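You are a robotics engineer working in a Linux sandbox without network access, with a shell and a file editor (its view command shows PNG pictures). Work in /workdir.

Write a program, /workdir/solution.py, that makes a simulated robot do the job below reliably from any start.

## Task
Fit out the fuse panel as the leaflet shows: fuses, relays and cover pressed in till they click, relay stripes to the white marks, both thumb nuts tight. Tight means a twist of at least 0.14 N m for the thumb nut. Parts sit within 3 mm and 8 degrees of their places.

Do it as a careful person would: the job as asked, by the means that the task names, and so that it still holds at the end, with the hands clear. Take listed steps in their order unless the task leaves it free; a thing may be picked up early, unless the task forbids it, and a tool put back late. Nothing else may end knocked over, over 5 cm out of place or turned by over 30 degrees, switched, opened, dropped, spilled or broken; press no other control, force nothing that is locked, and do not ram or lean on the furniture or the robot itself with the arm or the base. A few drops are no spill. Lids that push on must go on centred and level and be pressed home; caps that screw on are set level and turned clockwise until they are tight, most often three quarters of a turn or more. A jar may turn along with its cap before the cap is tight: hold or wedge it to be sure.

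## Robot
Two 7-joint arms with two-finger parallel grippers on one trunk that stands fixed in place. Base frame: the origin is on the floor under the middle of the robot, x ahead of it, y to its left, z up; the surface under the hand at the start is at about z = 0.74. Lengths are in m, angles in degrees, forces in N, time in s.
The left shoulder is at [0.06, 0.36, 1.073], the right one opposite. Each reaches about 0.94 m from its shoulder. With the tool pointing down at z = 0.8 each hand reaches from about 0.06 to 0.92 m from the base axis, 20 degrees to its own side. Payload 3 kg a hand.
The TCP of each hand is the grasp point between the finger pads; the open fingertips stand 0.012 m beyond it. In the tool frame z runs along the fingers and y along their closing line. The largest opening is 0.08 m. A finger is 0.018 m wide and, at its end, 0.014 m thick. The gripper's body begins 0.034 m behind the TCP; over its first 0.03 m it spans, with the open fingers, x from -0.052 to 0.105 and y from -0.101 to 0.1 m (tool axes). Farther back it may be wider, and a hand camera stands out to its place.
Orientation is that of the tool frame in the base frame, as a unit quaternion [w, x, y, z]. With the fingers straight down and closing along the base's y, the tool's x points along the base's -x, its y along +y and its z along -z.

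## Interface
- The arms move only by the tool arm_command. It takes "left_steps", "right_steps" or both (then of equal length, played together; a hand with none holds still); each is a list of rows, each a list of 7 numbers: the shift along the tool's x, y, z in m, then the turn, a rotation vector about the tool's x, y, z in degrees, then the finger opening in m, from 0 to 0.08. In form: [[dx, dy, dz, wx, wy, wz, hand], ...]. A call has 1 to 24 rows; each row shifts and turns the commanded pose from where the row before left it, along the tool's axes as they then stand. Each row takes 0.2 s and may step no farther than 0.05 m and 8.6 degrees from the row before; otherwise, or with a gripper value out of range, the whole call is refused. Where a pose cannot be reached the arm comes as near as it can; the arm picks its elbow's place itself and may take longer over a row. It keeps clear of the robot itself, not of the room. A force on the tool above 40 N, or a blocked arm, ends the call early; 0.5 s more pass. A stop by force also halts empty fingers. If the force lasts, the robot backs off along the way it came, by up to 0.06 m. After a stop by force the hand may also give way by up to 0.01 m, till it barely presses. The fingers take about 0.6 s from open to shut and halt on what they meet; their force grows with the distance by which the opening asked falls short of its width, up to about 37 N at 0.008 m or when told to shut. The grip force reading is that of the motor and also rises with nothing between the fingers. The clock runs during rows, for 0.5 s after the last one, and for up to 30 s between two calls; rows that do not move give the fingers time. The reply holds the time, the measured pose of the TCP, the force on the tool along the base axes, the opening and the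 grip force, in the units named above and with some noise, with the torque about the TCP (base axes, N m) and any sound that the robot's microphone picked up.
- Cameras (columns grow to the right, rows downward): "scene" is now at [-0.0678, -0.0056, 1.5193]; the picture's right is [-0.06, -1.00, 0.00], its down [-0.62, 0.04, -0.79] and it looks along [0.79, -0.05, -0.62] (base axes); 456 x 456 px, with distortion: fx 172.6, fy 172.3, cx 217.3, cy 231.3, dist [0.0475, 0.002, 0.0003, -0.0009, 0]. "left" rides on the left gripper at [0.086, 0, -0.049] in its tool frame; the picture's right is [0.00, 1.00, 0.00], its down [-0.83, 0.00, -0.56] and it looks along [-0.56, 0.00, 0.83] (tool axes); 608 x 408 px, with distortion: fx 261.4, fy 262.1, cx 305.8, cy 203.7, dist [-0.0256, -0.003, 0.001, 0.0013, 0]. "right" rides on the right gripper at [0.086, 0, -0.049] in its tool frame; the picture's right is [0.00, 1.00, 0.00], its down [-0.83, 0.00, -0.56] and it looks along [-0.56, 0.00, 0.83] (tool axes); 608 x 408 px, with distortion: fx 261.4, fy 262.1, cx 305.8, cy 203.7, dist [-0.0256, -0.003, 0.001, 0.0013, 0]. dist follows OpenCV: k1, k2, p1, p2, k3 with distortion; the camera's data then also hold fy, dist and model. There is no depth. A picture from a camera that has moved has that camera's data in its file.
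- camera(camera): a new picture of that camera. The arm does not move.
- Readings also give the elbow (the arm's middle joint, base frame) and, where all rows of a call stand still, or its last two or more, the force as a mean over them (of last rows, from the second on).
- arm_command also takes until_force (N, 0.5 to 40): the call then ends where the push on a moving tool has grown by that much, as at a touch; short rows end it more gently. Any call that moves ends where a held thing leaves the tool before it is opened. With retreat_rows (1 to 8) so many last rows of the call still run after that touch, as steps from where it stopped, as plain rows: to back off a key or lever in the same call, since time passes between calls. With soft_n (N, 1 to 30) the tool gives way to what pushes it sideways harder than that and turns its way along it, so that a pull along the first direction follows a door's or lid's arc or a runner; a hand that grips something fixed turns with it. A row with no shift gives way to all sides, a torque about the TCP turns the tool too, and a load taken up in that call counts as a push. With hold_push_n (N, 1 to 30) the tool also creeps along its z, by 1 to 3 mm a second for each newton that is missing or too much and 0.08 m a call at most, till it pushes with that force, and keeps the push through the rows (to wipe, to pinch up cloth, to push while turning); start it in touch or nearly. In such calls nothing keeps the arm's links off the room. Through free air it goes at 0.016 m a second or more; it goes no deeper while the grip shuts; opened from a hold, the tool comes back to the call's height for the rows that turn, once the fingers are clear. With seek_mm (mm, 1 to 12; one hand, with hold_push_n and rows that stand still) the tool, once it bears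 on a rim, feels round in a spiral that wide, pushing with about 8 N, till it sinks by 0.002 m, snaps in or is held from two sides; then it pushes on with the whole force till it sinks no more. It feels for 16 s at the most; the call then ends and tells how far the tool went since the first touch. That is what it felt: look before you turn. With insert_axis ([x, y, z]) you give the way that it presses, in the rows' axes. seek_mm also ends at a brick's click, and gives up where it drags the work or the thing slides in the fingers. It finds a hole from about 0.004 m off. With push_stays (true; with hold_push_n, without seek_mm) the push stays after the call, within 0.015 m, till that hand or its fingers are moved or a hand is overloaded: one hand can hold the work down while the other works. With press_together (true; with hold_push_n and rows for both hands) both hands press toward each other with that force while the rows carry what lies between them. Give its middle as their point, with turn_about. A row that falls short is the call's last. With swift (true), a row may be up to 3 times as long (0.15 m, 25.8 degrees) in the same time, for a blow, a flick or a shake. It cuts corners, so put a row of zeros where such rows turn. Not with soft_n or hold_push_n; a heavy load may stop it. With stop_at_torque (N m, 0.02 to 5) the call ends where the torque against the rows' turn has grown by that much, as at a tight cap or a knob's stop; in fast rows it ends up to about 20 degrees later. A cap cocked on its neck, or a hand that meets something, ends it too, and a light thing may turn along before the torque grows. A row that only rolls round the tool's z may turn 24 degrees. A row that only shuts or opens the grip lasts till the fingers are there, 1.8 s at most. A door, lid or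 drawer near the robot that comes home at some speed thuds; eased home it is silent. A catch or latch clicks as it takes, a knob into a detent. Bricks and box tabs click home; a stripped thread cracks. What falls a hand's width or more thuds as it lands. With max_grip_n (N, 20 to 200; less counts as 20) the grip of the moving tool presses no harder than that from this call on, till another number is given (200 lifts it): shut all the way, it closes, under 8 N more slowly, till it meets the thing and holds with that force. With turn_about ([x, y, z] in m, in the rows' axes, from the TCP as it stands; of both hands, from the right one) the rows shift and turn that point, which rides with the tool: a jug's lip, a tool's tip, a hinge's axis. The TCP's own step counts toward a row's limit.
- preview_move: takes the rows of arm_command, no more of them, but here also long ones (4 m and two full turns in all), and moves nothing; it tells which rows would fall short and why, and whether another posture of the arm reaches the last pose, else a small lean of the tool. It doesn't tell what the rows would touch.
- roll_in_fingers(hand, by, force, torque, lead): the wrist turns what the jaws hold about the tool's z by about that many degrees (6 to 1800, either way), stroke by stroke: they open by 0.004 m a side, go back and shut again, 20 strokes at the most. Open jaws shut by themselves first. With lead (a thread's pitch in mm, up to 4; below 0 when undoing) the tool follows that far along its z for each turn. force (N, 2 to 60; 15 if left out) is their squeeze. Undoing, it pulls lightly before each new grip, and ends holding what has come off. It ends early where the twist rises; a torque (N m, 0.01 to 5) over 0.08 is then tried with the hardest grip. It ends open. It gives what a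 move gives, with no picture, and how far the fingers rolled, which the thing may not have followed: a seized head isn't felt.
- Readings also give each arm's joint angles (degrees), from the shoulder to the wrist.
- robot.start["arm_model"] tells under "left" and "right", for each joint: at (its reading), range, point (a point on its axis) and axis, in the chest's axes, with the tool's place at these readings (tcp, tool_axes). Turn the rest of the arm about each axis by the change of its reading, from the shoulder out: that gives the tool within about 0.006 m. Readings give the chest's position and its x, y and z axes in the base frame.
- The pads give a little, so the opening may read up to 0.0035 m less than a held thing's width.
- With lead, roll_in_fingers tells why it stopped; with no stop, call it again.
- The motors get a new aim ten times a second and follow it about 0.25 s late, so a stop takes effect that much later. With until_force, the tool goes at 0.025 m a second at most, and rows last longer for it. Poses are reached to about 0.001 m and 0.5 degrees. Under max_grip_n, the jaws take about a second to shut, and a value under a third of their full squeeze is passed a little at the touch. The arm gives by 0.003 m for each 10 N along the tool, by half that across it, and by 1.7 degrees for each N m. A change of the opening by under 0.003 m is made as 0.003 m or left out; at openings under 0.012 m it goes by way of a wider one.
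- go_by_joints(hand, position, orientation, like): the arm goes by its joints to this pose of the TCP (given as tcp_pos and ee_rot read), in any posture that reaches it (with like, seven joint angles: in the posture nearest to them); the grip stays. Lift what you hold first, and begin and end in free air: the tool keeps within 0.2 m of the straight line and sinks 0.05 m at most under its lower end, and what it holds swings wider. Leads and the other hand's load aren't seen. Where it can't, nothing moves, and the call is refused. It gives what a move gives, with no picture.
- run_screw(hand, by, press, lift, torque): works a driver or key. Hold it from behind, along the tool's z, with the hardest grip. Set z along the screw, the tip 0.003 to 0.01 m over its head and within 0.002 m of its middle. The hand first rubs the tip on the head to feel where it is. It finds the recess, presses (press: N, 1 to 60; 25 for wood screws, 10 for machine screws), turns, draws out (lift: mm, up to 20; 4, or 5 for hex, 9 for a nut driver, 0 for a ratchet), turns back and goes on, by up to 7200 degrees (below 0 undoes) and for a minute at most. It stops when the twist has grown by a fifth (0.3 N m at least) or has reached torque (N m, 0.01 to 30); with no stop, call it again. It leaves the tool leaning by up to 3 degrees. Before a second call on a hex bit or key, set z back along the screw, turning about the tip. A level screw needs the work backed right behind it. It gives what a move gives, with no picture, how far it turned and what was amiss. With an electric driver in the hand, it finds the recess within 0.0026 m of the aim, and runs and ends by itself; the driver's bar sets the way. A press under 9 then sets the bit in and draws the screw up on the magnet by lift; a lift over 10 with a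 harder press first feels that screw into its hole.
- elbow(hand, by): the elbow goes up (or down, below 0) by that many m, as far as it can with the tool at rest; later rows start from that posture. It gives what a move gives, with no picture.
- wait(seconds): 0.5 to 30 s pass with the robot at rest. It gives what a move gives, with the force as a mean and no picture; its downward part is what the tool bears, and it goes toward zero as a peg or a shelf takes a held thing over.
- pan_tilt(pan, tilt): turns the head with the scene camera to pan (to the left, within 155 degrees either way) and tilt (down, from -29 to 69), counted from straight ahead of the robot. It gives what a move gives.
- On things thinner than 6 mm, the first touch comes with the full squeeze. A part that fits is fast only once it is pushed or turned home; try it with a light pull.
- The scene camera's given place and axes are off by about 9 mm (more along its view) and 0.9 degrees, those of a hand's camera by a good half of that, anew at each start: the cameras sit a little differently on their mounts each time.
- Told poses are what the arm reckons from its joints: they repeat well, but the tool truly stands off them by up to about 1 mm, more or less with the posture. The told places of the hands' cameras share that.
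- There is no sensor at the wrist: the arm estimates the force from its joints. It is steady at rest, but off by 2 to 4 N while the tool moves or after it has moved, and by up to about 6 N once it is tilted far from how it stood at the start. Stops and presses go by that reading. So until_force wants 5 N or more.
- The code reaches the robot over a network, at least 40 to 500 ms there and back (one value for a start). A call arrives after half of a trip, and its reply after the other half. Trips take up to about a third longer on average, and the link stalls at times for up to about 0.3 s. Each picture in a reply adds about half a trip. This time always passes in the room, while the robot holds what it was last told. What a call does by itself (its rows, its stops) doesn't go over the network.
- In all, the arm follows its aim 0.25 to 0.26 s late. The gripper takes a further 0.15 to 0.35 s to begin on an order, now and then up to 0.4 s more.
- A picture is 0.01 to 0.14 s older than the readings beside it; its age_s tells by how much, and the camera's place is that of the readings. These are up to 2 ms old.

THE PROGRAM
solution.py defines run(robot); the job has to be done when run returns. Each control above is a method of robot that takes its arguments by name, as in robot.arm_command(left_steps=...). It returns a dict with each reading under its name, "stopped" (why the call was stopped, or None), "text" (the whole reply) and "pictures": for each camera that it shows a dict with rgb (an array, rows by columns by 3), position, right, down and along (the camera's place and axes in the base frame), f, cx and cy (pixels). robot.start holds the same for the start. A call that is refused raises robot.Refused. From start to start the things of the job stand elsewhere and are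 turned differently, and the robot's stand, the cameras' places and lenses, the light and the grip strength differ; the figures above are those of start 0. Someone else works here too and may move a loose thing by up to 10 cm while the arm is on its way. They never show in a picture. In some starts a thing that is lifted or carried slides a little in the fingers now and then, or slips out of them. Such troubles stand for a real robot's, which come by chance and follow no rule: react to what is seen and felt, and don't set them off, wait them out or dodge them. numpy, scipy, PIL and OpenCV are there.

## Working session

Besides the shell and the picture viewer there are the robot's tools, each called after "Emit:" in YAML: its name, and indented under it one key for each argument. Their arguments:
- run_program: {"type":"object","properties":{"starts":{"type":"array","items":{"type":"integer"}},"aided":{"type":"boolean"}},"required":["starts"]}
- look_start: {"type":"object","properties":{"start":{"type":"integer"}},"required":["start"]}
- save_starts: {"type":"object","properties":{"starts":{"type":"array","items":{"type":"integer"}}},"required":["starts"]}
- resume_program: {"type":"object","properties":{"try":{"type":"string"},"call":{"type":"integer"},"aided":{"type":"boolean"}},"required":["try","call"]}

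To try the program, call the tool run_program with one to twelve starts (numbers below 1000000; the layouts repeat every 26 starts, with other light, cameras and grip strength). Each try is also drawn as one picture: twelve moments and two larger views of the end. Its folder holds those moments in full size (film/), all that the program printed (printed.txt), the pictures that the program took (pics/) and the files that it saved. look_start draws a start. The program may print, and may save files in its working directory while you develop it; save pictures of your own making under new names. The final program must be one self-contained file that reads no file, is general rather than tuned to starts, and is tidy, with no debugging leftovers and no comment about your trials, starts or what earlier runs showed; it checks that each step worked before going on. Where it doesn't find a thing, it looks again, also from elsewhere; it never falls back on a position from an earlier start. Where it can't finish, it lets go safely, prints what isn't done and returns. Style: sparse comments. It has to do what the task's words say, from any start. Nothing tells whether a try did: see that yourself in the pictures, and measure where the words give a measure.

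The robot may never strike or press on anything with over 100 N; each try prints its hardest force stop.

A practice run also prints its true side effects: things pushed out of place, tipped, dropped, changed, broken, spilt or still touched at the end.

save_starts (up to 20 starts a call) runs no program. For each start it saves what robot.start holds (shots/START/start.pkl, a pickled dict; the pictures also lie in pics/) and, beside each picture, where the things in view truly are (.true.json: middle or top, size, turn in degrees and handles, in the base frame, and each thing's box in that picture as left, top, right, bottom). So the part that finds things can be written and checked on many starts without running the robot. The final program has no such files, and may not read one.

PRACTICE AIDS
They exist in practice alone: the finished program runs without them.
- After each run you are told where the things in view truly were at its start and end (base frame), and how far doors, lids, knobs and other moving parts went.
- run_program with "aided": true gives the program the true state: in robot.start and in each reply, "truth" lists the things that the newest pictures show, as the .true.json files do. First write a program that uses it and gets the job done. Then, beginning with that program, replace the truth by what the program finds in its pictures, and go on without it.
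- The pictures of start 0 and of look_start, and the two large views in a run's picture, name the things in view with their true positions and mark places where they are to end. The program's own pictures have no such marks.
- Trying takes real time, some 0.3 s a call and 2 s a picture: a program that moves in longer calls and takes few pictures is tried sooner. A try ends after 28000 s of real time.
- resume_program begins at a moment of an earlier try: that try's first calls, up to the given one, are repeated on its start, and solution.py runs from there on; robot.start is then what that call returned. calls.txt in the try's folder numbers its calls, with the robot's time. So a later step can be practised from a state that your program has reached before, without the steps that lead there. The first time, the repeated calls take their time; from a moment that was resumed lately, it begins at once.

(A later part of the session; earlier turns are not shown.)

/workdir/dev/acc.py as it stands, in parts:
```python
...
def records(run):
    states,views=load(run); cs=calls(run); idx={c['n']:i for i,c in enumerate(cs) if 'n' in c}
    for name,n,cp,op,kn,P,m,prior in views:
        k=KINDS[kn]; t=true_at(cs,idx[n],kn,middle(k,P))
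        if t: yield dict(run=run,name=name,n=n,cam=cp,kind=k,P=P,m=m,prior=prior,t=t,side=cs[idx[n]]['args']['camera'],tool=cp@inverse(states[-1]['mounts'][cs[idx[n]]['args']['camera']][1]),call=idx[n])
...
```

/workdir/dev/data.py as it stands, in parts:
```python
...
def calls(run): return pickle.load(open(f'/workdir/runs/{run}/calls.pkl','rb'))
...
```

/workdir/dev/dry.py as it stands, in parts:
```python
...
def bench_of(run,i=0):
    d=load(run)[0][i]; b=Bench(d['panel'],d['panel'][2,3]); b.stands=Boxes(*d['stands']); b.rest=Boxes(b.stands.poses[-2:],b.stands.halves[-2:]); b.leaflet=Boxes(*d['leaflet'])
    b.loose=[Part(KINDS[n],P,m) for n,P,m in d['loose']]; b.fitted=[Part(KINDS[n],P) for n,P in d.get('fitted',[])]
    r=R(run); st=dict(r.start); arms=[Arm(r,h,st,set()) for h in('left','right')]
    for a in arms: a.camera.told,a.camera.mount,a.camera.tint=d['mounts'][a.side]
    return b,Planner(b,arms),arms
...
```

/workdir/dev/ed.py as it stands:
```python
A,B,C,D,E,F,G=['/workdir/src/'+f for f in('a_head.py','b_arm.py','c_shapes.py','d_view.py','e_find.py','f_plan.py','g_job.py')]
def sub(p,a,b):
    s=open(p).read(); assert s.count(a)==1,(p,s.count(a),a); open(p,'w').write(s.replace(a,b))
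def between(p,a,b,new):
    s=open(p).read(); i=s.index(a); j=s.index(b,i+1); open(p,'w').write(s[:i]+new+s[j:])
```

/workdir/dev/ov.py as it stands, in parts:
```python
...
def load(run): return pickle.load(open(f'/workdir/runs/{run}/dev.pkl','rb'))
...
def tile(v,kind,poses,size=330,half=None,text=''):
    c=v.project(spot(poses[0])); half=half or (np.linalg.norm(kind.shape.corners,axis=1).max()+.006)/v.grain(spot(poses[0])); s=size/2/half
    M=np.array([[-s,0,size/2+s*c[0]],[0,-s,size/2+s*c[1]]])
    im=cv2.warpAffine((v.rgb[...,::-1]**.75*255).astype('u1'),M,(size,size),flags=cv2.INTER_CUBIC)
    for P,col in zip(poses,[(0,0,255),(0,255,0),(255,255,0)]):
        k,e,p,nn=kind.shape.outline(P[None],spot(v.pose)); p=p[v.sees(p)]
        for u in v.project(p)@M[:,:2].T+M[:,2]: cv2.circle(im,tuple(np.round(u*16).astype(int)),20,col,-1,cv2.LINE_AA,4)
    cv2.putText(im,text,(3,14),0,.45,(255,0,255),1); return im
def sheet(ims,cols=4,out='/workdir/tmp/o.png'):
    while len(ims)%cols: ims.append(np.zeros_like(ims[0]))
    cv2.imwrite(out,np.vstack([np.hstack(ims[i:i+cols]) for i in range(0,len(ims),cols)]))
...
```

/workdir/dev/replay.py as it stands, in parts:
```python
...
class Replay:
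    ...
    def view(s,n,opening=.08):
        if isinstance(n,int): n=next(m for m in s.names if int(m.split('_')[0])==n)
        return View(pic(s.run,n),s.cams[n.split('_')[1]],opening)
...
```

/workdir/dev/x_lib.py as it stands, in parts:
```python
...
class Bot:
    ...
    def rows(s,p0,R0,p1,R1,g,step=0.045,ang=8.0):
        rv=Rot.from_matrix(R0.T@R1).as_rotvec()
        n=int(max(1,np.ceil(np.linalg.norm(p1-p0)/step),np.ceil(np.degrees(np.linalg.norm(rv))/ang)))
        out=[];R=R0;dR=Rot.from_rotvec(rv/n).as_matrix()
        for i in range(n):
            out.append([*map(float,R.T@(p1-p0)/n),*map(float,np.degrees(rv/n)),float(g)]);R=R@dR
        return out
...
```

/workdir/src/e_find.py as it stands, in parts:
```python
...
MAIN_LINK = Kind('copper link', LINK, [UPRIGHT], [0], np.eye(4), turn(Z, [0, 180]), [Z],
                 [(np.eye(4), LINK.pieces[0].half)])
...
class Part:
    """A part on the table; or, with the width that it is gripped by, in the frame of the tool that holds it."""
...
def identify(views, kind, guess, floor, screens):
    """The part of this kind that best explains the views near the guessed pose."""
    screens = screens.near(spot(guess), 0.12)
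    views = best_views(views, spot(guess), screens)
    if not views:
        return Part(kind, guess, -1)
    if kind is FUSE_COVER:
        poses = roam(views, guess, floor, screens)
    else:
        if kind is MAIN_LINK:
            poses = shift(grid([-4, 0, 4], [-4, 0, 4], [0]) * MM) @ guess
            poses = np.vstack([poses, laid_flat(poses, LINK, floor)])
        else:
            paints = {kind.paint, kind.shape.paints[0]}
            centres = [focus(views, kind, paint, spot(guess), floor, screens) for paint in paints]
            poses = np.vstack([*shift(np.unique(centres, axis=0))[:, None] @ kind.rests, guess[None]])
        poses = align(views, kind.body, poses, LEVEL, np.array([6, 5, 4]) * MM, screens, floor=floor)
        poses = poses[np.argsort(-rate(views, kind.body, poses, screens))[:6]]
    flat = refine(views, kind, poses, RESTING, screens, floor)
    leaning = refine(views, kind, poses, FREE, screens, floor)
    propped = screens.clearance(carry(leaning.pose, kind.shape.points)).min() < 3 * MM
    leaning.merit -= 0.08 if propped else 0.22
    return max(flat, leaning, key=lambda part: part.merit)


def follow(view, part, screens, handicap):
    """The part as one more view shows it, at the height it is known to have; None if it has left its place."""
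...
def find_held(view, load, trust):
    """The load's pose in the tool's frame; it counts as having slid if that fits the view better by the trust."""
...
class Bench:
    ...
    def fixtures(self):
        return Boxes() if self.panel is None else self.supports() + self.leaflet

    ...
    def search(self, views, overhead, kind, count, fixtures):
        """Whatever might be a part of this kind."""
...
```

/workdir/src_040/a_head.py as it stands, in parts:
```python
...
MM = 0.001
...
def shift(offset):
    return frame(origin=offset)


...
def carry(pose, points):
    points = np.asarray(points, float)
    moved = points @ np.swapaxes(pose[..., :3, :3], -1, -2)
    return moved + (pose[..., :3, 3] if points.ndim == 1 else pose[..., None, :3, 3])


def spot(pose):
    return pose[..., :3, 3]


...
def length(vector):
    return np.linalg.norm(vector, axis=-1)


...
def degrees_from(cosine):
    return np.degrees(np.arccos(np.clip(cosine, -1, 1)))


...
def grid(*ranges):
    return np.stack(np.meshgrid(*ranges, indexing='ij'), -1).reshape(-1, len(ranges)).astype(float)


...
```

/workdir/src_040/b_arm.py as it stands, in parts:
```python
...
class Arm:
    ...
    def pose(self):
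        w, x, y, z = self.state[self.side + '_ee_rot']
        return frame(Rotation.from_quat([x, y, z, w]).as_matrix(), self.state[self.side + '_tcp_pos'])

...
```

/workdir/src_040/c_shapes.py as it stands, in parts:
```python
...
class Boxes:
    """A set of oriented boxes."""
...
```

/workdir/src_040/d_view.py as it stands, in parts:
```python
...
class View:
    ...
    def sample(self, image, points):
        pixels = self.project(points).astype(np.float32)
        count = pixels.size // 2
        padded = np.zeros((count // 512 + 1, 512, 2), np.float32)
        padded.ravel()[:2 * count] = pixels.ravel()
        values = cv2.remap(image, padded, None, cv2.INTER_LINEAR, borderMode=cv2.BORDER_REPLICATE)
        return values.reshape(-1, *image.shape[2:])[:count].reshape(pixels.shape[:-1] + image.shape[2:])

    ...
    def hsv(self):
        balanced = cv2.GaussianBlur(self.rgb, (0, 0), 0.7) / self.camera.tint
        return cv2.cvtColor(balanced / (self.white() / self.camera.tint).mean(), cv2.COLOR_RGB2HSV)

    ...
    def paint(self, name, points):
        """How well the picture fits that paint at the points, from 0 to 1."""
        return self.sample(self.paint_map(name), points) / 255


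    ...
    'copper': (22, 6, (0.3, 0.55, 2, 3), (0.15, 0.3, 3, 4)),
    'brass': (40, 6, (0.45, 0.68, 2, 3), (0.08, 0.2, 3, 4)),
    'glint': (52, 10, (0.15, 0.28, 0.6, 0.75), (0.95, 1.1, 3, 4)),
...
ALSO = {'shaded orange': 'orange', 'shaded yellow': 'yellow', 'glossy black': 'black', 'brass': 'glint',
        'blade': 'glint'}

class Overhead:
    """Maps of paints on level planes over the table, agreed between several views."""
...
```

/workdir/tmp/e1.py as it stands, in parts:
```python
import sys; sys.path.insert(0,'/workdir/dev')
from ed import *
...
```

```bash
cd /workdir; cat > dev/t37.py <<'EOF'
"""dropped link: cache cases; show tiles of weak ones"""
from dry import *
import re
cases=[]
for f in sorted(glob.glob('/workdir/runs/0[34][089]_start*/trace.txt')):
    run=f.split('/')[-2]; cs=calls(run); L=open(f).read().split('\n'); k=MAIN_LINK
    for d in [int(m[1]) for l in L if (m:=re.match(r'\[(\d+)\] !! FORCED DROP .*link',l))]:
        S,V=load(run)
        m=next((m for l in L if (m:=re.match(r'\[(\d+)\] >> inspect <copper link m0.00 (\[.*?\]) z(\[.*?\]) x(\[.*?\])',l)) and int(m[1])>d),None)
        if not m: continue
        c0=int(m[1]); P=shift(np.array(eval(m[2]))/1e3)
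        b=bench_of(run,max([0]+[i for i,s in enumerate(S) if s['call']<=d]))[0]; b.loose=[q for q in b.loose if q.kind is not k]
        cams=[c for c in cs[c0:] if 'n' in c][:2]; views=[view(run,c['n'],S) for c in cams]
        t=[t for c in cams for t in c.get('truth',[]) if t['name']==k.name]
        if not t: continue
        oh=Overhead(views,b.table,b.leaflet,centre=spot(P),half=(.2,.2))
        q=max(b.search(views,oh,k,1,b.fixtures()),key=lambda q:q.merit)
        if q.merit<.95: cases.append((run,views,q))
ims=[]
for run,views,q in cases:
    for v in views:
        pts=carry(q.pose,grid([-15,0,15],[-5,5],[-1.4])*MM); h=np.median(v.sample(v.hsv(),pts),0)
        print(run,'%.2f'%q.merit,np.round(h,2),'paint %.2f'%v.paint('copper',pts).mean())
        ims.append(tile(v,MAIN_LINK,[q.pose],size=240,text='%s %.2f'%(run[1:3]+run[9:],q.merit)))
sheet(ims,6)
EOF
dev/py dev/t37.py
```

```text
039_start17 0.52 [19.09  0.81  0.59] paint 1.00
039_start17 0.52 [36.47  0.5   1.18] paint 0.19
039_start20 0.43 [19.59  0.87  0.47] paint 1.00
039_start20 0.43 [38.    0.38  1.3 ] paint 0.06
039_start20 0.43 [19.03  0.85  0.57] paint 1.00
039_start20 0.43 [40.74  0.36  1.24] paint 0.00
039_start3 0.57 [18.45  0.79  0.61] paint 1.00
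039_start3 0.57 [32.06  0.45  1.24] paint 0.36
039_start8 0.67 [19.41  0.79  0.6 ] paint 1.00
039_start8 0.67 [39.68  0.36  1.22] paint 0.07
039_start8 0.62 [19.1   0.79  0.55] paint 1.00
039_start8 0.62 [33.75  0.33  1.31] paint 0.03
040_start13 0.81 [18.63  0.82  0.49] paint 1.00
040_start13 0.81 [31.62  0.51  1.33] paint 0.47
040_start17 0.19 [19.14  0.82  0.57] paint 1.00
040_start17 0.19 [51.39  0.21  1.2 ] paint 0.00
040_start20 0.92 [19.74  0.87  0.52] paint 1.00
040_start20 0.92 [23.24  0.68  1.05] paint 0.97
040_start3 0.28 [18.73  0.83  0.55] paint 1.00
040_start3 0.28 [41.51  0.28  1.25] paint 0.02
```

View /workdir/tmp/o.png

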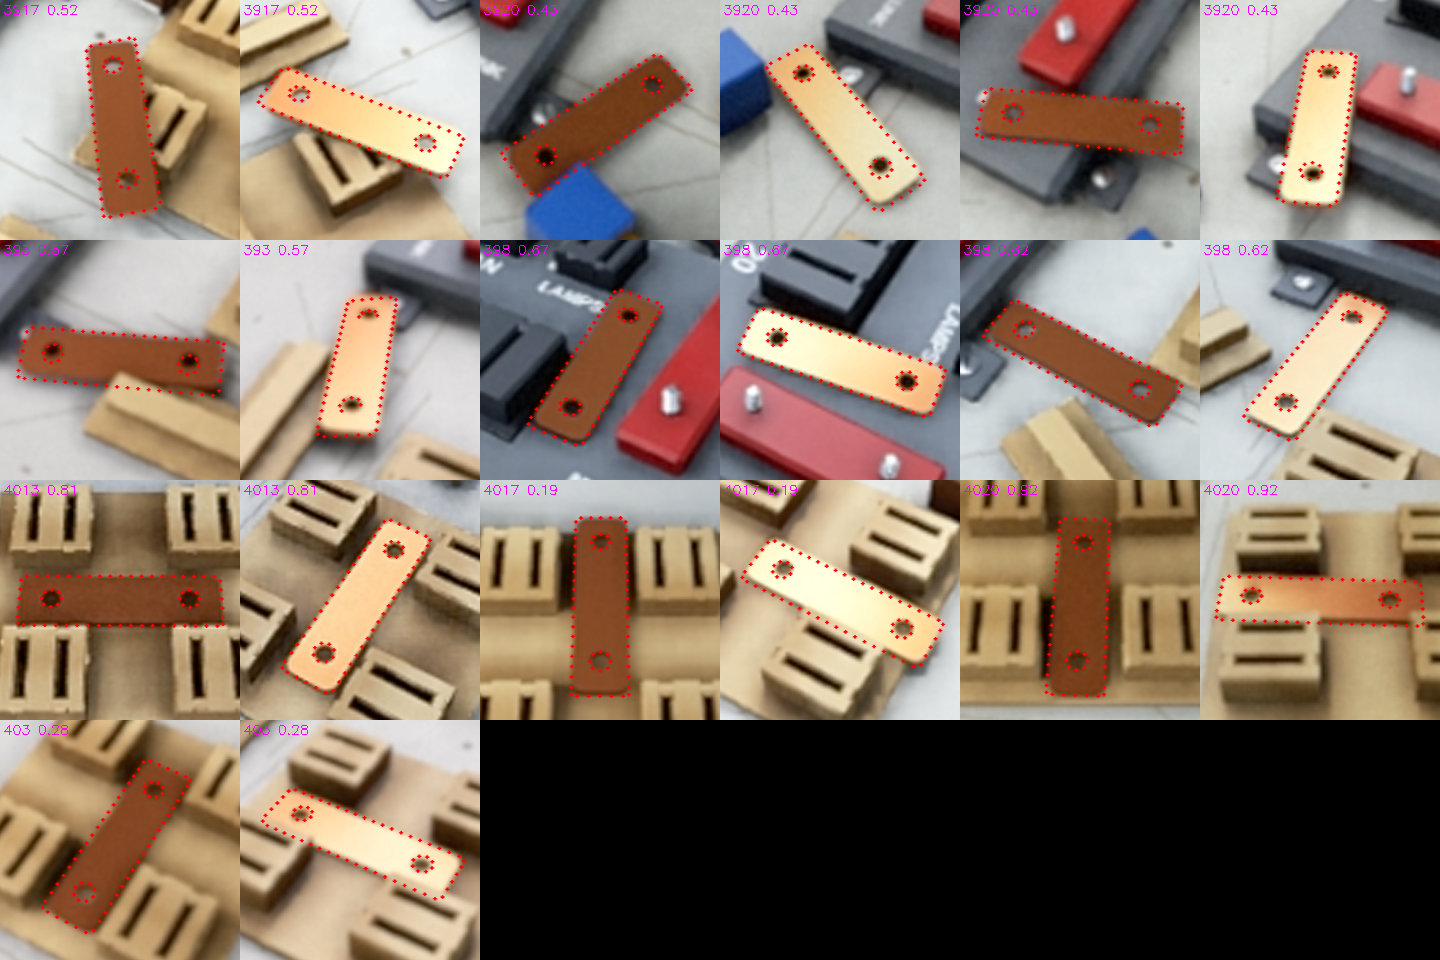

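```bash
cd /workdir; cat > dev/t38.py <<'EOF'
"""link in ordinary unaided runs: survey search, close look, held - from png+json is slow, so use aided logs"""
from dry import *
import os
k=MAIN_LINK; rows=[]
for f in sorted(glob.glob('/workdir/runs/0[1-4]*_start*/dev.pkl')):
    run=f.split('/')[-2]
    if not os.path.exists(f'/workdir/runs/{run}/calls.pkl') or int(run[:3])<21: continue
    try:
        S,V=load(run); cs=calls(run); b=bench_of(run,0)[0]
        cams=[c for c in cs[:S[0]['call']] if 'n' in c]
        if not cams or len(cams)>14: continue
        t=[t for c in cams for t in c.get('truth',[]) if t['name']==k.name]
        if not t: continue
        views=[view(run,c['n'],S) for c in cams]
    except Exception as e: continue
    t=t[0]; b.loose=[]
    oh=Overhead(views,b.table,b.leaflet); ps=b.search(views,oh,k,1,b.fixtures())
    good=[p for p in ps if length(spot(p.pose)-t['centre'])<.006]; bad=[p.merit for p in ps if length(spot(p.pose)-t['centre'])>.006]
    g=max(good,key=lambda p:p.merit) if good else None
    rows.append((g.merit if g else -1,length(spot(g.pose)-t['centre'])*1e3 if g else 99,degrees_from(-g.pose[2,2]) if g else 99,max(bad,default=-1)))
    if rows[-1][0]<.8 or rows[-1][1]>2.5 or rows[-1][2]>5 or rows[-1][3]>.25: print(run,np.round(rows[-1],2),flush=True)
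r=np.array(rows); print(len(r),'median',np.median(r,0).round(2),'min',r.min(0).round(2),'max',r.max(0).round(2))
EOF
ls runs | sed 's/_start.*//' | uniq -c | tr '\n' ' '; echo; (time dev/py dev/t38.py) 2>&1 | tail -30; dev/py dev/idn.py link runs/02[1-5]_* runs/03[589]_* runs/040_*
```

```text
      1 002       1 004       1 005       2 006       1 007       1 008       1 009       1 010       1 011       1 012      12 013       1 014       1 015       2 016       3 017       2 018       9 019       3 020      12 021       9 022       5 023       6 024       9 025       9 026       9 027       4 028       1 029       4 030       4 031       5 032       9 033       3 034       5 035       9 036       9 037       8 038       8 039       8 040 
81 median [ 1.39  1.16  0.01 -1.  ] min [ 0.84  0.38  0.   -1.  ] max [1.7  2.02 0.03 0.17]

real	5m52.156s
user	9m39.396s
sys	0m4.474s
195 median [1.09 0.05 1.36 1.45] p10 [0.65 0.81]
23/4#150 e3.5 tilt10/50 m1.39(1.39); 23/6#126 e1.7 tilt58/48 m0.54(0.74); 39/11#35 e1.0 tilt0/180 m1.49(1.49); 39/11#40 e1.3 tilt0/180 m1.59(1.78); 39/11#42 e1.4 tilt0/180 m1.49(1.70); 39/11#47 e1.5 tilt0/180 m1.53(1.73); 39/11#49 e1.3 tilt0/180 m1.53(1.73); 39/13#34 e3.4 tilt0/176 m1.25(1.45); 39/13#39 e1.7 tilt4/176 m1.55(1.75); 39/13#41 e1.8 tilt0/180 m1.73(1.72); 39/13#46 e1.1 tilt0/180 m0.95(1.08); 39/13#48 e1.1 tilt0/180 m1.13(1.28); 39/13#50 e1.6 tilt3/180 m1.20(1.40); 39/13#53 e0.5 tilt1/180 m0.91(1.11); 39/13#56 e1.3 tilt2/180 m1.11(1.32); 39/13#58 e1.7 tilt10/180 m0.94(0.94); 39/13#61 e1.8 tilt12/180 m0.97(1.17); 39/13#64 e1.3 tilt10/180 m1.10(1.29); 39/13#67 e1.5 tilt10/180 m1.02(1.22); 39/13#70 e1.9 tilt9/180 m1.12(1.32); 39/13#72 e2.0 tilt9/180 m1.16(1.35); 39/13#75 e1.2 tilt10/180 m1.00(1.20); 39/13#78 e1.0 tilt0/180 m1.79(1.77); 39/17#30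 e1.2 tilt2/180 m1.02(1.22); 39/17#35 e1.2 tilt0/180 m1.05(1.24); 39/17#40 e1.3 tilt16/165 m1.52(1.73); 39/17#47 e3.0 tilt8/177 m1.38(1.59); 39/20#23 e0.8 tilt6/7 m0.46(0.66); 39/23#46 e0.8 tilt6/175 m1.51(1.70); 39/3#23 e1.3 tilt3/177 m0.70(0.71); 39/3#28 e1.7 tilt0/180 m1.67(1.87); 39/3#53 e1.3 tilt3/0 m0.55(0.75); 39/3#59 e0.7 tilt5/0 m0.57(0.77); 39/3#78 e1.1 tilt3/0 m0.60(0.81); 39/3#80 e0.6 tilt3/0 m0.28(0.48); 39/3#91 e1.2 tilt2/0 m0.36(0.56); 39/7#41 e1.1 tilt0/180 m1.50(1.70); 39/7#43 e0.8 tilt0/180 m1.45(1.45); 39/7#45 e1.3 tilt4/180 m1.20(1.41); 39/7#47 e18.1 tilt8/180 m0.87(0.87); 39/7#50 e15.0 tilt7/180 m1.11(1.31); 39/7#53 e15.8 tilt0/180 m0.80(0.81); 39/7#58 e1.3 tilt19/160 m1.53(1.73); 39/7#62 e0.8 tilt0/180 m1.68(1.88); 39/7#65 e0.8 tilt0/180 m1.71(1.91); 39/7#68 e0.9 tilt0/180 m1.69(1.89); 39/7#70 e1.6 tilt0/180 m1.83(2.03); 39/8#36 e1.6 tilt5/172 m1.21(1.42); 39/8#38 e1.3 tilt3/180 m0.50(0.52); 39/8#40 e1.7 tilt5/180 m0.90(1.10); 39/8#45 e0.5 tilt12/166 m1.47(1.66); 39/8#48 e0.8 tilt0/180 m1.84(1.84); 40/11#25 e9.4 tilt90/0 m0.55(0.43); 40/11#27 e12.9 tilt90/0 m0.25(1.25); 40/8#57 e8.2 tilt8/0 m0.80(0.52); 40/8#83 e1.2 tilt0/0 m0.32(0.51)
```

```bash
cd /workdir; cat > tmp/e2.py <<'EOF'
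import sys; sys.path.insert(0,'/workdir/dev')
from ed import *
sub(D,"""    'brass': (40, 6,""","""    'glare': (42, 12, (0.08, 0.16, 0.6, 0.75), (1.05, 1.17, 3, 4)),
    'brass': (40, 6,""")
sub(D,"""        'blade': 'glint'}""","""        'blade': 'glint', 'copper': 'glare'}""")
EOF
python3 tmp/e2.py; (dev/py dev/t36.py > tmp/t36.txt &) ; (dev/py dev/idn.py link runs/02[1-5]_* runs/03[589]_* runs/040_* > tmp/idn.txt &); (time dev/py dev/t38.py) 2>&1 | tail -30; cat tmp/t36.txt; sed -E 's/; /\n/g' tmp/idn.txt | grep -v -E 'tilt[0-9]+/1[6-8][0-9] m(1|0\.[7-9])'
```

```text
81 median [ 1.56  1.18  0.01 -1.  ] min [ 1.18  0.38  0.   -1.  ] max [1.7  2.02 0.03 0.17]

real	6m8.653s
user	9m21.269s
sys	0m3.098s
039_start11 [ 574. -113.  744.] tilt 4 | prior m1.54 e1.0 t4 | search ['m1.54 e1.0 t4']
039_start11 [513. -98. 741.] tilt 0 | prior m-1.00 e7.9 t0 | search ['m1.52 e1.8 t0']
039_start11 [ 595. -136.  741.] tilt 180 | prior m0.87 e12.5 t12 | search ['m1.46 e1.0 t0']
039_start11 [ 535. -115.  741.] tilt 180 | prior m1.51 e2.2 t0 | search ['m1.51 e2.2 t0']
039_start13 [ 610. -129.  759.] tilt 0 | prior m1.64 e1.2 t0 | search ['m1.64 e1.2 t0']
039_start13 [ 627. -196.  744.] tilt 176 | prior m-1.00 e43.7 t0 | search ['m1.40 e3.1 t0']
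039_start13 [ 636. -166.  744.] tilt 176 | prior m-1.00 e13.3 t0 | search ['m1.71 e1.4 t4']
039_start13 [ 690. -236.  745.] tilt 180 | prior m-0.98 e100.9 t0 | search ['m1.47 e1.3 t0']
039_start17 [ 655. -174.  759.] tilt 180 | prior m1.35 e1.3 t0 | search ['m1.12 e2.6 t8']
039_start17 [ 608. -121.  744.] tilt 165 | prior m-0.27 e13.2 t13 | search ['m1.62 e1.3 t12']
039_start17 [ 626. -183.  757.] tilt 177 | prior m1.39 e2.9 t9 | search ['m1.46 e2.5 t7']
039_start20 [ 613. -224.  744.] tilt 7 | prior m-1.00 e35.7 t0 | search ['m1.38 e2.7 t7']
039_start20 [ 614. -189.  759.] tilt 0 | prior m1.46 e0.8 t0 | search ['m1.46 e0.8 t0']
039_start20 [ 689. -107.  772.] tilt 18 | prior m-0.04 e71.6 t0 | search ['m1.44 e0.6 t20', 'm-1.00 e260.8 t0', 'm-1.00 e260.7 t0']
039_start20 no truth
039_start23 [ 505. -164.  741.] tilt 0 | prior m1.74 e1.4 t0 | search ['m1.75 e1.3 t0']
039_start23 [ 553. -112.  741.] tilt 0 | prior m1.56 e1.4 t0 | search ['m1.56 e1.4 t0', 'm-0.16 e31.2 t16']
039_start23 [475. -91. 745.] tilt 175 | prior m1.46 e1.3 t6 | search ['m1.41 e2.7 t6', 'm1.18 e13.3 t6']
039_start23 [ 678. -144.  741.] tilt 0 | prior m-1.11 e87.5 t0 | search ['m1.72 e1.5 t0']
039_start3 [ 610. -191.  747.] tilt 177 | prior m0.83 e13.8 t11 | search ['m1.15 e0.9 t10']
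039_start3 [ 657. -268.  745.] tilt 0 | prior m-1.21 e152.8 t0 | search ['m1.38 e2.1 t0']
039_start7 [ 619. -253.  741.] tilt 0 | prior m-1.01 e121.1 t0 | search ['m1.91 e0.9 t0']
039_start7 no truth
039_start7 [672. -44. 759.] tilt 180 | prior m-1.04 e78.0 t0 | search ['m1.64 e0.7 t0', 'm-1.00 e122.3 t0', 'm-1.00 e119.7 t0']
039_start7 [ 551. -228.  745.] tilt 160 | prior m1.54 e1.3 t19 | search ['m1.53 e1.3 t19']
039_start8 [ 508. -290.  741.] tilt 0 | prior m-1.00 e56.0 t0 | search ['m1.72 e0.8 t0']
039_start8 [ 654. -130.  761.] tilt 172 | prior m1.51 e3.8 t7 | search ['m1.60 e1.4 t7']
039_start8 [ 633. -245.  744.] tilt 166 | prior m-0.51 e15.3 t0 | search ['m1.57 e1.4 t18', 'm0.03 e33.0 t7']
039_start8 [ 630. -238.  741.] tilt 0 | prior m0.66 e15.4 t3 | search ['m1.54 e1.6 t0', 'm0.04 e33.8 t15']
040_start11 [ 705. -216.  745.] tilt 0 | prior m1.19 e1.0 t0 | search ['m1.19 e1.0 t0']
040_start13 [ 696. -262.  745.] tilt 0 | prior m1.37 e1.6 t0 | search ['m1.37 e1.6 t0', 'm-0.11 e232.9 t15']
040_start17 [ 717. -216.  745.] tilt 0 | prior m1.31 e0.8 t0 | search ['m1.31 e0.8 t0']
040_start20 [ 679. -315.  745.] tilt 0 | prior m1.05 e0.6 t0 | search ['m1.06 e0.6 t0']
040_start23 [ 698. -216.  745.] tilt 0 | prior m1.19 e1.7 t0 | search ['m1.19 e1.6 t0']
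040_start3 [ 689. -266.  745.] tilt 0 | prior m1.13 e0.8 t0 | search ['m1.14 e0.8 t0']
040_start7 [ 714. -265.  745.] tilt 0 | prior m1.31 e1.4 t0 | search ['m1.31 e1.4 t0']
040_start8 [ 694. -324.  745.] tilt 0 | prior m1.24 e1.1 t0 | search ['m1.24 e1.1 t0']
195 median [1.13 0.05 1.42 1.45] p10 [0.94 0.81]
23/4#150 e3.5 tilt10/50 m1.39(1.39)
23/6#126 e3.9 tilt58/48 m0.61(0.74)
39/3#59 e10.1 tilt6/0 m0.63(0.77)
40/11#25 e9.4 tilt90/0 m0.55(0.43)
40/11#27 e12.5 tilt90/0 m0.26(1.25)
40/8#57 e8.2 tilt8/0 m0.80(0.52)
```

```bash
cd /workdir; cat > tmp/e3.py <<'EOF'
import sys; sys.path.insert(0,'/workdir/dev')
from ed import *
sub(E,"poses = shift(grid([-4, 0, 4], [-4, 0, 4], [0]) * MM) @ guess","poses = guess @ shift(grid([-14, -6, 0, 6, 14], [-5, 0, 5], [0]) * MM)")
EOF
python3 tmp/e3.py; (dev/py dev/t36.py > tmp/t36.txt &) ; dev/py dev/idn.py link runs/02[1-5]_* runs/03[589]_* runs/040_* > tmp/idn.txt; sed -E 's/\[ ?[0-9]+\. +-?[0-9]+\. +[0-9]+\.\]//' tmp/t36.txt; sed -E 's/; /\n/g' tmp/idn.txt | grep -v -E ' e[0-2]\.[0-9] tilt[0-9]+/1[6-8][0-9] m(1|0\.[7-9])'
```

```text
039_start11  tilt 4 | prior m1.54 e1.0 t4 | search ['m1.54 e1.0 t4']
039_start11  tilt 0 | prior m-1.00 e15.2 t2 | search ['m1.52 e1.8 t0']
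039_start11  tilt 180 | prior m1.46 e1.0 t0 | search ['m1.47 e1.0 t0']
039_start11  tilt 180 | prior m1.51 e2.1 t0 | search ['m1.51 e2.1 t0']
039_start13  tilt 0 | prior m1.64 e1.2 t0 | search ['m1.64 e1.2 t0']
039_start13  tilt 176 | prior m-1.00 e42.3 t0 | search ['m1.40 e3.1 t0']
039_start13  tilt 176 | prior m0.14 e17.8 t0 | search ['m1.72 e1.4 t4']
039_start13  tilt 180 | prior m-0.48 e115.8 t0 | search ['m1.46 e1.3 t0']
039_start17  tilt 180 | prior m1.34 e1.4 t0 | search ['m1.13 e2.7 t8']
039_start17  tilt 165 | prior m0.50 e16.6 t0 | search ['m1.63 e1.3 t12']
039_start17  tilt 177 | prior m1.45 e2.5 t7 | search ['m1.45 e2.5 t7']
039_start20  tilt 7 | prior m-1.00 e44.8 t0 | search ['m1.39 e2.6 t6']
039_start20  tilt 0 | prior m1.46 e0.9 t0 | search ['m1.46 e0.8 t0']
039_start20  tilt 18 | prior m-0.03 e71.8 t0 | search ['m1.44 e0.6 t20', 'm-1.00 e260.7 t0', 'm-1.00 e258.3 t0']
039_start20 no truth
039_start23  tilt 0 | prior m1.75 e1.3 t0 | search ['m1.74 e1.3 t0']
039_start23  tilt 0 | prior m1.55 e1.4 t0 | search ['m1.56 e1.4 t0', 'm-0.16 e31.2 t16']
039_start23  tilt 175 | prior m1.44 e1.4 t6 | search ['m1.47 e1.3 t6', 'm1.18 e13.3 t6']
039_start23  tilt 0 | prior m-1.01 e92.2 t0 | search ['m1.72 e1.5 t0']
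039_start3  tilt 177 | prior m1.07 e0.9 t10 | search ['m1.08 e0.9 t10']
039_start3  tilt 0 | prior m-1.10 e144.8 t0 | search ['m1.38 e2.1 t0']
039_start7  tilt 0 | prior m-0.64 e125.5 t0 | search ['m1.91 e0.9 t0']
039_start7 no truth
039_start7  tilt 180 | prior m-1.08 e66.0 t0 | search ['m1.64 e0.7 t0', 'm-1.00 e122.3 t0', 'm-1.00 e119.7 t0']
039_start7  tilt 160 | prior m1.53 e1.3 t19 | search ['m1.54 e1.3 t19']
039_start8  tilt 0 | prior m-1.00 e55.0 t0 | search ['m1.72 e0.8 t0']
039_start8  tilt 172 | prior m1.11 e13.6 t6 | search ['m1.60 e1.5 t6']
039_start8  tilt 166 | prior m-0.39 e11.0 t0 | search ['m1.57 e1.4 t18', 'm0.02 e31.8 t6']
039_start8  tilt 0 | prior m0.74 e15.1 t3 | search ['m1.54 e1.6 t0', 'm0.04 e33.8 t15']
040_start11  tilt 0 | prior m1.19 e1.0 t0 | search ['m1.19 e1.0 t0']
040_start13  tilt 0 | prior m1.37 e1.6 t0 | search ['m1.37 e1.6 t0', 'm-0.05 e235.6 t16']
040_start17  tilt 0 | prior m1.31 e0.8 t0 | search ['m1.31 e0.8 t0']
040_start20  tilt 0 | prior m1.05 e0.6 t0 | search ['m1.05 e0.6 t0']
040_start23  tilt 0 | prior m1.19 e1.6 t0 | search ['m1.19 e1.6 t0']
040_start3  tilt 0 | prior m1.13 e0.7 t0 | search ['m1.14 e0.7 t0']
040_start7  tilt 0 | prior m1.31 e1.4 t0 | search ['m1.31 e1.4 t0']
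040_start8  tilt 0 | prior m1.24 e1.1 t0 | search ['m1.24 e1.1 t0']
195 median [1.12 0.04 1.42 1.45] p10 [0.95 0.81]
23/4#150 e10.3 tilt9/50 m1.27(1.39)
23/6#126 e6.7 tilt58/48 m0.63(0.74)
24/10#178 e14.1 tilt4/0 m0.98(1.38)
24/6#165 e10.8 tilt3/0 m1.18(1.64)
24/8#199 e9.7 tilt8/0 m1.16(0.82)
39/13#34 e3.3 tilt0/176 m1.26(1.45)
39/17#47 e3.0 tilt7/177 m1.42(1.59)
39/23#61 e5.9 tilt10/0 m1.35(1.41)
39/3#53 e15.7 tilt4/0 m0.57(0.75)
39/3#59 e15.0 tilt4/0 m0.58(0.77)
39/7#45 e14.0 tilt5/180 m1.09(1.41)
39/7#47 e3.1 tilt7/180 m1.47(0.87)
39/7#50 e3.6 tilt7/180 m1.53(1.31)
40/11#27 e12.4 tilt74/0 m0.46(1.25)
```

```bash
cd /workdir; cat > tmp/e4.py <<'EOF'
import sys; sys.path.insert(0,'/workdir/dev')
from ed import *
sub(E,"poses = guess @ shift(grid([-14, -6, 0, 6, 14], [-5, 0, 5], [0]) * MM)","poses = shift(grid([-4, 0, 4], [-4, 0, 4], [0]) * MM) @ guess")
EOF
python3 tmp/e4.py; cat dev/held.py | head -30; cat dev/cov.py; cat dev/cv.py
```

```text
"""held.py runs...: re-run find_held with the logged priors (or free: ignoring the prior's detail)"""
from acc import *
rows=collections.defaultdict(list); bad=[]
for run in sys.argv[1:]:
    for r in records(run):
        if r['name']!='find_held': continue
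        k,t,T=r['kind'],r['t'],r['tool']; v=view(run,r['n']); role='give' if r['prior'][2,2]<.7 else 'take' if abs(T[2,2])<.85 else 'seat'
        p=find_held(v,Part(k,r['prior'])); P=T@p.pose
        Pf=align([v],k.shape,P,SLIDING,np.array([1.5,1,.7,.7])*MM,axes=T)[0]
        row=[]
        for Q in(P,Pf,T@r['prior']): row+=[*T[:3,:3].T@(middle(k,Q)-t['centre'])*1e3,degrees_from(-Q[2,2])-t['tilt']]
        rows[role,k.family,run[-2:],r['side'][0]].append(row+[p.merit])
        if np.linalg.norm(row[:3])>2.7 or abs(row[3])>5: bad.append(tile(v,k,[P,T@r['prior']],size=260,text=f"{run[-2:]} {r['n']} {np.round(row[:4]).astype(int)} {p.merit:.1f}"))
np.set_printoptions(precision=1)
for key in sorted(rows):
    a=np.array(rows[key]); m,s=a.mean(0),a.std(0); print(*key,len(a),'fit',m[:4],s[[0,2,3]],'free',m[[4,6,7]],s[[4,6,7]],'prior',m[[8,10,11]],s[[8,10,11]],'m%.2f'%a[:,12].min())
if bad: sheet(bad[:15],5)
"""cv2.py [close|survey] [filters]: redo the cover search on the cached cases"""
from dry import *
import os
C=pickle.load(open('/workdir/tmp/cv.pkl','rb')); ims=[]
for c in C:
    tag=f"{c['run'][9:]}@{c['d']}"
    if c['kind']!=sys.argv[1] or sys.argv[2:] and tag not in sys.argv[2:]: continue
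    run=c['run']; S,V=load(run); b=bench_of(run,max([0]+[i for i,s in enumerate(S) if s['call']<=c['call']]))[0]
    b.loose=[p for p in b.loose if p.kind is not FUSE_COVER]
    views=[view(run,n,S) for n in c['ns']]; t0=time.time(); kind=FUSE_COVER
    if c['kind']=='close':
        seen=b.identify(views,kind,c['prior']); first=seen.merit
        if seen.merit<LIKELY:
            oh=Overhead(views,b.table,b.leaflet,centre=spot(c['prior']),half=(.2,.2))
            seen=max(b.search(views,oh,kind,1,b.fixtures()),key=lambda p:p.merit)
    else:
        first=0; seen=max(b.search(views,Overhead(views,b.table,b.leaflet),kind,1,b.fixtures()),key=lambda p:p.merit)
    t=c['t']; tl=degrees_from(-seen.pose[2,2])
    print(tag,f'first {first:.2f} m{seen.merit:.2f} h{b.handicap(seen):.1f}',np.round(spot(seen.pose)*1e3),f'tilt {tl:.0f}',t and f"true {t['tilt']} e{length(spot(seen.pose)-t['centre'])*1e3:.0f}",f'{time.time()-t0:.1f}s',flush=True)
    for v in (views if len(views)==2 else best_views(views,spot(seen.pose),Boxes(),2)): ims.append(tile(v,kind,[seen.pose],size=int(os.environ.get("SZ",260)),text=f'{tag} {seen.merit:.2f}'))
sheet(ims,1600//int(os.environ.get("SZ",260)))
"""cv.py: cases for finding a dropped cover (first close look after a drop, and surveys), cached"""
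from dry import *
import re,os
def cases():
    out=[]
    for f in sorted(glob.glob('/workdir/runs/039*/trace.txt')):
        run=f.split('/')[-2]; cs=calls(run); L=open(f).read().split('\n')
        D=[int(m[1]) for l in L if (m:=re.match(r'\[(\d+)\] !! FORCED DROP .*cover',l))]
        for d,nxt in zip(D,D[1:]+[len(cs)]):
            touch=next((int(m[1]) for l in L if (m:=re.match(r'\[(\d+)\] >> (pick|drag) ',l)) and int(m[1])>d),len(cs))
            t=next((t for c in cs[d+6:touch+8] if c['call']=='camera' for t in c.get('truth',[]) if t['name']=='fuse cover'),None)
            m=next(m for l in L if (m:=re.match(r'\[(\d+)\] >> inspect <fuse cover m\S+ (\[.*?\]) z(\[.*?\]) x(\[.*?\])',l)) and int(m[1])>d)
            z,x=unit(np.array(eval(m[3]))),unit(np.array(eval(m[4]))); y=unit(np.cross(z,x)); prior=frame(np.c_[np.cross(y,z),y,z],np.array(eval(m[2]))*MM)
            ns=[c['n'] for c in cs[int(m[1]):] if 'n' in c][:2]
            out.append(dict(run=run,d=d,kind='close',ns=ns,prior=prior,t=t,call=int(m[1])))
            s=next((int(m[1]) for l in L if (m:=re.match(r'\[(\d+)\] >> survey',l)) and d<int(m[1])<touch),None)
            if s:
                e=next(int(m[1]) for l in L if (m:=re.match(r'\[(\d+)\]\s+stock',l)) and int(m[1])>s)
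                out.append(dict(run=run,d=d,kind='survey',ns=[c['n'] for c in cs[s:e] if 'n' in c],t=t,call=s))
    return out
if __name__=='__main__':
    C=cases(); pickle.dump(C,open('/workdir/tmp/cv.pkl','wb'))
    for c in C: print(c['run'],c['d'],c['kind'],len(c['ns']),c['t'] and (c['t']['centre'],c['t']['yaw'],c['t']['tilt']))
```

```bash
cd /workdir; cat > dev/t39.py <<'EOF'
"""held and follow fits of the link with and without the glare paint"""
from acc import *
import os
R=[]
for run in map(os.path.basename,sys.argv[1:]):
    if not os.path.exists(f'/workdir/runs/{run}/calls.pkl'): continue
    try: rs=[r for r in records(run) if r['kind'] is MAIN_LINK and r['name'] in('find_held','follow')]
    except Exception: continue
    for r in rs:
        v=view(run,r['n']); row=[]
        for also in (0,1):
            v.maps={}
            ALSO.pop('copper',None)
            if also: ALSO['copper']='glare'
            if r['name']=='find_held':
                p=find_held(v,Part(MAIN_LINK,r['prior']),.25); P=r['tool']@p.pose
            else:
                p=follow(v,Part(MAIN_LINK,r['prior'],1.4),Boxes(),0); P=p.pose if p else r['prior']
            row+=[length(spot(P)-r['t']['centre'])*1e3,p.merit if p else -1]
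        R.append((r['name'],run,r['n'],row))
for name in('find_held','follow'):
    a=np.array([r[3] for r in R if r[0]==name]); print(name,len(a),'median',np.median(a,0).round(2),'p90',np.percentile(a,90,0).round(2),'p10',np.percentile(a,10,0).round(2))
    print([(r[1],r[2],np.round(r[3],1).tolist()) for r in R if r[0]==name and abs(r[3][0]-r[3][2])>.5])
EOF
dev/py dev/t39.py runs/02[1-5]_* runs/03[589]_* runs/040_*
```

```text
find_held 48 median [0.89 1.14 0.88 1.14] p90 [1.7  1.24 1.7  1.24] p10 [0.53 0.99 0.53 0.99]
[]
follow 131 median [1.31 1.37 1.31 1.41] p90 [2.75 1.69 2.75 1.71] p10 [0.73 0.93 0.73 1.11]
[]
```

```bash
cd /workdir; cat src/*.py > solution.py; cp solution.py final_041.py; rm -rf src_041; cp -r src src_041; awk 'length>120' solution.py | head; python3 -m pyflakes solution.py 2>&1 | head; python3 -c "import ast;ast.parse(open('solution.py').read())"; grep -n -E "print\(|open\(|truth|DROP|pickle" solution.py; wc -l solution.py; df -h /workdir | tail -1; cat src/a_head.py src/b_arm.py
```

```text
python3.13: No module named pyflakes
2083:    print('Not done: ' + ', '.join(seat.name for seat in job.todo) if job.todo else 'The panel is fitted out.')
2083 solution.py
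/dev/vda        252G   18G   64G  22% /
"""Fit out the fuse panel: four relays, eight fuses, the main link with its thumb nuts, the cover.

The hand cameras are calibrated on the panel's lettering, and known shapes are matched to their
pictures to find every part. A relay or fuse is picked up as it lies and passed to the other hand,
which takes it by the head and presses it in.
"""
import collections
import contextlib
import copy
import functools
import itertools

import cv2
import numpy as np
from scipy.optimize import least_squares
from scipy.spatial.transform import Rotation

MM = 0.001
X, Y, Z = np.eye(3)


class Setback(Exception):
    """A step did not work out."""


class Missing(Exception):
    """A part is nowhere to be seen."""


# ---------------------------------------------------------------- poses (4 x 4, also in stacks)

def frame(axes=np.eye(3), origin=(0, 0, 0)):
    axes, origin = np.asarray(axes, float), np.asarray(origin, float)
    pose = np.zeros(np.broadcast_shapes(axes.shape[:-2], origin.shape[:-1]) + (4, 4))
    pose[..., :3, :3], pose[..., :3, 3], pose[..., 3, 3] = axes, origin, 1
    return pose


def shift(offset):
    return frame(origin=offset)


def spin(vector):
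    vector = np.asarray(vector, float)
    return frame(Rotation.from_rotvec(vector.reshape(-1, 3)).as_matrix().reshape(vector.shape + (3,)))


def turn(axis, degrees):
    return spin(np.radians(degrees)[..., None] * axis)


def inverse(pose):
    axes = np.swapaxes(pose[..., :3, :3], -1, -2)
    return frame(axes, -(axes @ pose[..., :3, 3:])[..., 0])


def carry(pose, points):
    points = np.asarray(points, float)
    moved = points @ np.swapaxes(pose[..., :3, :3], -1, -2)
    return moved + (pose[..., :3, 3] if points.ndim == 1 else pose[..., None, :3, 3])


def spot(pose):
    return pose[..., :3, 3]


def rotation_vector(pose):
    return Rotation.from_matrix(pose[..., :3, :3]).as_rotvec()


def heading(vector):
    return np.degrees(np.arctan2(vector[..., 1], vector[..., 0]))


def length(vector):
    return np.linalg.norm(vector, axis=-1)


def unit(vector):
    return vector / np.maximum(length(vector), 1e-9)[..., None]


def degrees_from(cosine):
    return np.degrees(np.arccos(np.clip(cosine, -1, 1)))


def apart(a, b):
    """Distance and angle between two poses."""
    cosine = ((a[..., :3, :3] * b[..., :3, :3]).sum((-1, -2)) - 1) / 2
    return length(spot(a) - spot(b)), degrees_from(cosine)


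def downward(yaw=0.0, pitch=0.0):
    """Tool pointing down, its camera facing along yaw; pitch lowers the camera's side."""
    return turn(Z, yaw) @ turn(Y, 180 - np.asarray(pitch))


def grid(*ranges):
    return np.stack(np.meshgrid(*ranges, indexing='ij'), -1).reshape(-1, len(ranges)).astype(float)


def span(half, step):
    return np.arange(-(half // step), half // step + 1) * step


# ---------------------------------------------------------------- arms

SOUNDS = {'snap': 'click', 'click': 'click', 'pop': 'pop'}


class Chain:
    """Joint model of one arm."""

    EASY = np.radians([10, 30, 0, 110, 0, 50, -45])
    STRAIN = np.array([0.3, 0, 1.0, 0, 0.25, 0, 0.02])

    def __init__(self, start, side):
        model = start['arm_model'][side]
        chest = frame(np.transpose(start['chest axes']), start['chest position'])
        self.zero = np.radians(model['at'])
        self.low, self.high = np.radians(np.array(model['range']) + [8, -8]).T
        self.low[3] = np.radians(40)
        self.axes = unit(np.array(model['axis'])) @ chest[:3, :3].T
        self.points = carry(chest, model['point'])
        self.tool = chest @ spin(rotation_vector(frame(np.transpose(model['tool_axes']))))
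        self.tool[:3, 3] = carry(chest, model['tcp'])
        self.skew = np.cross(np.eye(3), self.axes[:, None])
        self.sign, self.refused = np.sign(self.points[1, 1]), []

    def forward(self, q):
        rotation, origin = np.eye(3), np.zeros((len(q), 3))
        axes, points = np.empty((2, len(q), 7, 3))
        angle = (q - self.zero)[..., None, None]
        steps = np.eye(3) + np.sin(angle) * self.skew + (1 - np.cos(angle)) * (self.skew @ self.skew)
        for i, point in enumerate(self.points):
            axes[:, i], points[:, i] = rotation @ self.axes[i], rotation @ point + origin
            rotation = rotation @ steps[:, i]
            origin = points[:, i] - rotation @ point
        return frame(rotation, origin) @ self.tool, axes, points

    def descend(self, goals, q, rounds=40):
        for i in range(rounds):
            tool, axes, points = self.forward(q)
            miss = np.hstack([3 * (spot(goals) - spot(tool)), rotation_vector(goals @ inverse(tool))])
            slope = np.concatenate([3 * np.cross(axes, spot(tool)[:, None] - points), axes], -1)
            ease = self.STRAIN * (self.EASY - q)
            ease += 3 * (np.maximum(self.low + 0.45 - q, 0) - np.maximum(q - self.high + 0.45, 0))
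            ease *= 0.3 * (i < rounds - 8)
            normal = np.swapaxes(slope, 1, 2) @ slope + 0.002 * np.eye(6)
            rest = miss[..., None] - np.swapaxes(slope, 1, 2) @ ease[..., None]
            step = ease + (slope @ np.linalg.solve(normal, rest))[..., 0]
            q = np.clip(q + step / np.maximum(1, np.abs(step).max(1, keepdims=True) / 0.4), self.low, self.high)
        distance, angle = apart(goals, self.forward(q)[0])
        cramp = np.maximum(0.45 - np.minimum(q - self.low, self.high - q), 0)
        strain = (self.STRAIN * (q - self.EASY) ** 2 + 3 * cramp ** 2).sum(1)
        return q, np.where((distance < MM) & (angle < 0.5), strain, np.inf)

    def solve(self, goals):
        """The easiest posture for each goal and its strain, infinite where out of reach."""
        goals = goals.reshape(-1, 4, 4)
        seeds = np.tile(self.EASY, (len(goals), 2, 1))
        seeds[..., 6] = np.radians([-130, 40])
        q, strain = self.descend(np.repeat(goals, 2, 0), seeds.reshape(-1, 7))
        best = 2 * np.arange(len(goals)) + strain.reshape(-1, 2).argmin(1)
        across = np.maximum(-self.sign * spot(goals)[:, 1] - 0.3 * spot(goals)[:, 0], 0)
        strain = np.where(across < 0.1, strain[best] + (across / 0.06) ** 2, np.inf)
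        for pose in self.refused:
            distance, angle = apart(goals, pose)
            strain[(distance < 0.03) & (angle < 35)] = np.inf
        return q[best], strain


class Arm:
    def __init__(self, robot, side, state, sounds):
        self.robot, self.side, self.state, self.sounds = robot, side, state, sounds
        self.sign = 1 if side == 'left' else -1
        self.chain = Chain(robot.start, side)
        self.camera = Camera(robot.start['pictures'][side], self.pose)
        self.opening = min(self.width, 0.08)
        self.load = None

    @property
    def pose(self):
        w, x, y, z = self.state[self.side + '_ee_rot']
        return frame(Rotation.from_quat([x, y, z, w]).as_matrix(), self.state[self.side + '_tcp_pos'])

    @property
    def height(self):
        return self.state[self.side + '_tcp_pos'][2]

    @property
    def joints(self):
        return np.radians(self.state[self.side + '_joint angles'])

    @property
    def width(self):
        return self.state[self.side + '_grip_width']

    def free_roll(self, joints):
        """How many degrees the wrist can roll back and on, about the tool's z, from that posture."""
        tool, axes, _ = self.chain.forward(joints[None])
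        room = np.degrees([joints[6] - self.chain.low[6], self.chain.high[6] - joints[6]]) - 15
        return room if axes[0, 6] @ tool[0, :3, 2] > 0 else room[::-1]

    def note(self, reply):
        """Take in the readings and sounds; why the call stopped early, if it did."""
        self.state.update(reply)
        heard = reply['text'].partition('heard')[2]
        self.sounds.update(sound for word, sound in SOUNDS.items() if word in heard)
        return reply['stopped']

    def play(self, steps, **options):
        """Run steps in the tool's axes (m, degrees); returns why they stopped early, if they did."""
        rows = [[*map(float, step), float(self.opening)] for step in steps]
        for i in range(0, len(rows), 24):
            try:
                reply = self.robot.arm_command(**{self.side + '_steps': rows[i:i + 24]}, **options)
            except self.robot.Refused as refusal:
                raise Setback('the move was refused') from refusal
            if stopped := self.note(reply):
                return stopped

    def move(self, goal, step=0.03, rest=0, **options):
        """Straight to the goal; returns why it stopped early, if it did."""
        way = inverse(self.pose) @ goal
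        twist = rotation_vector(way)
        count = int(max(1, np.ceil(length(spot(way)) / step), np.ceil(np.degrees(length(twist)) / 8)))
        steps = [[*spin(twist * i / count)[:3, :3].T @ spot(way) / count, *np.degrees(twist) / count]
                 for i in range(count)]
        return self.play(steps + [np.zeros(6)] * rest, **options)

    def rise(self, height, **options):
        return self.move(shift(height * Z) @ self.pose, **options)

    def roll(self, degrees, step, **options):
        count = int(np.ceil(abs(degrees) / step))
        return self.play([[0, 0, 0, 0, 0, degrees / count]] * count, **options)

    def settle(self, goal, **options):
        """Down to the goal in two moves; the second makes up for what the first has missed."""
        halfway = shift(max(self.height - spot(goal)[2], 0) / 2 * Z) @ goal
        return self.move(halfway, step=0.012, **options) or self.move(goal, step=0.006, **options)

    def swing(self, goal, posture):
        x, y, z, w = Rotation.from_matrix(goal[:3, :3]).as_quat().tolist()
        try:
            return not self.note(self.robot.go_by_joints(
                hand=self.side, position=spot(goal).tolist(), orientation=[w, x, y, z],
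                like=np.degrees(posture).tolist()))
        except self.robot.Refused:
            return False

    def grip(self, opening, **options):
        self.opening = min(opening, 0.08)
        self.play([np.zeros(6)], **options)

    def holds(self):
        return self.load is not None and abs(self.width + MM - self.load.width) < 4 * MM

    def look(self):
        self.play([np.zeros(6)])
        return View(self.robot.camera(camera=self.side)['pictures'][self.side], self.camera, self.width)
```

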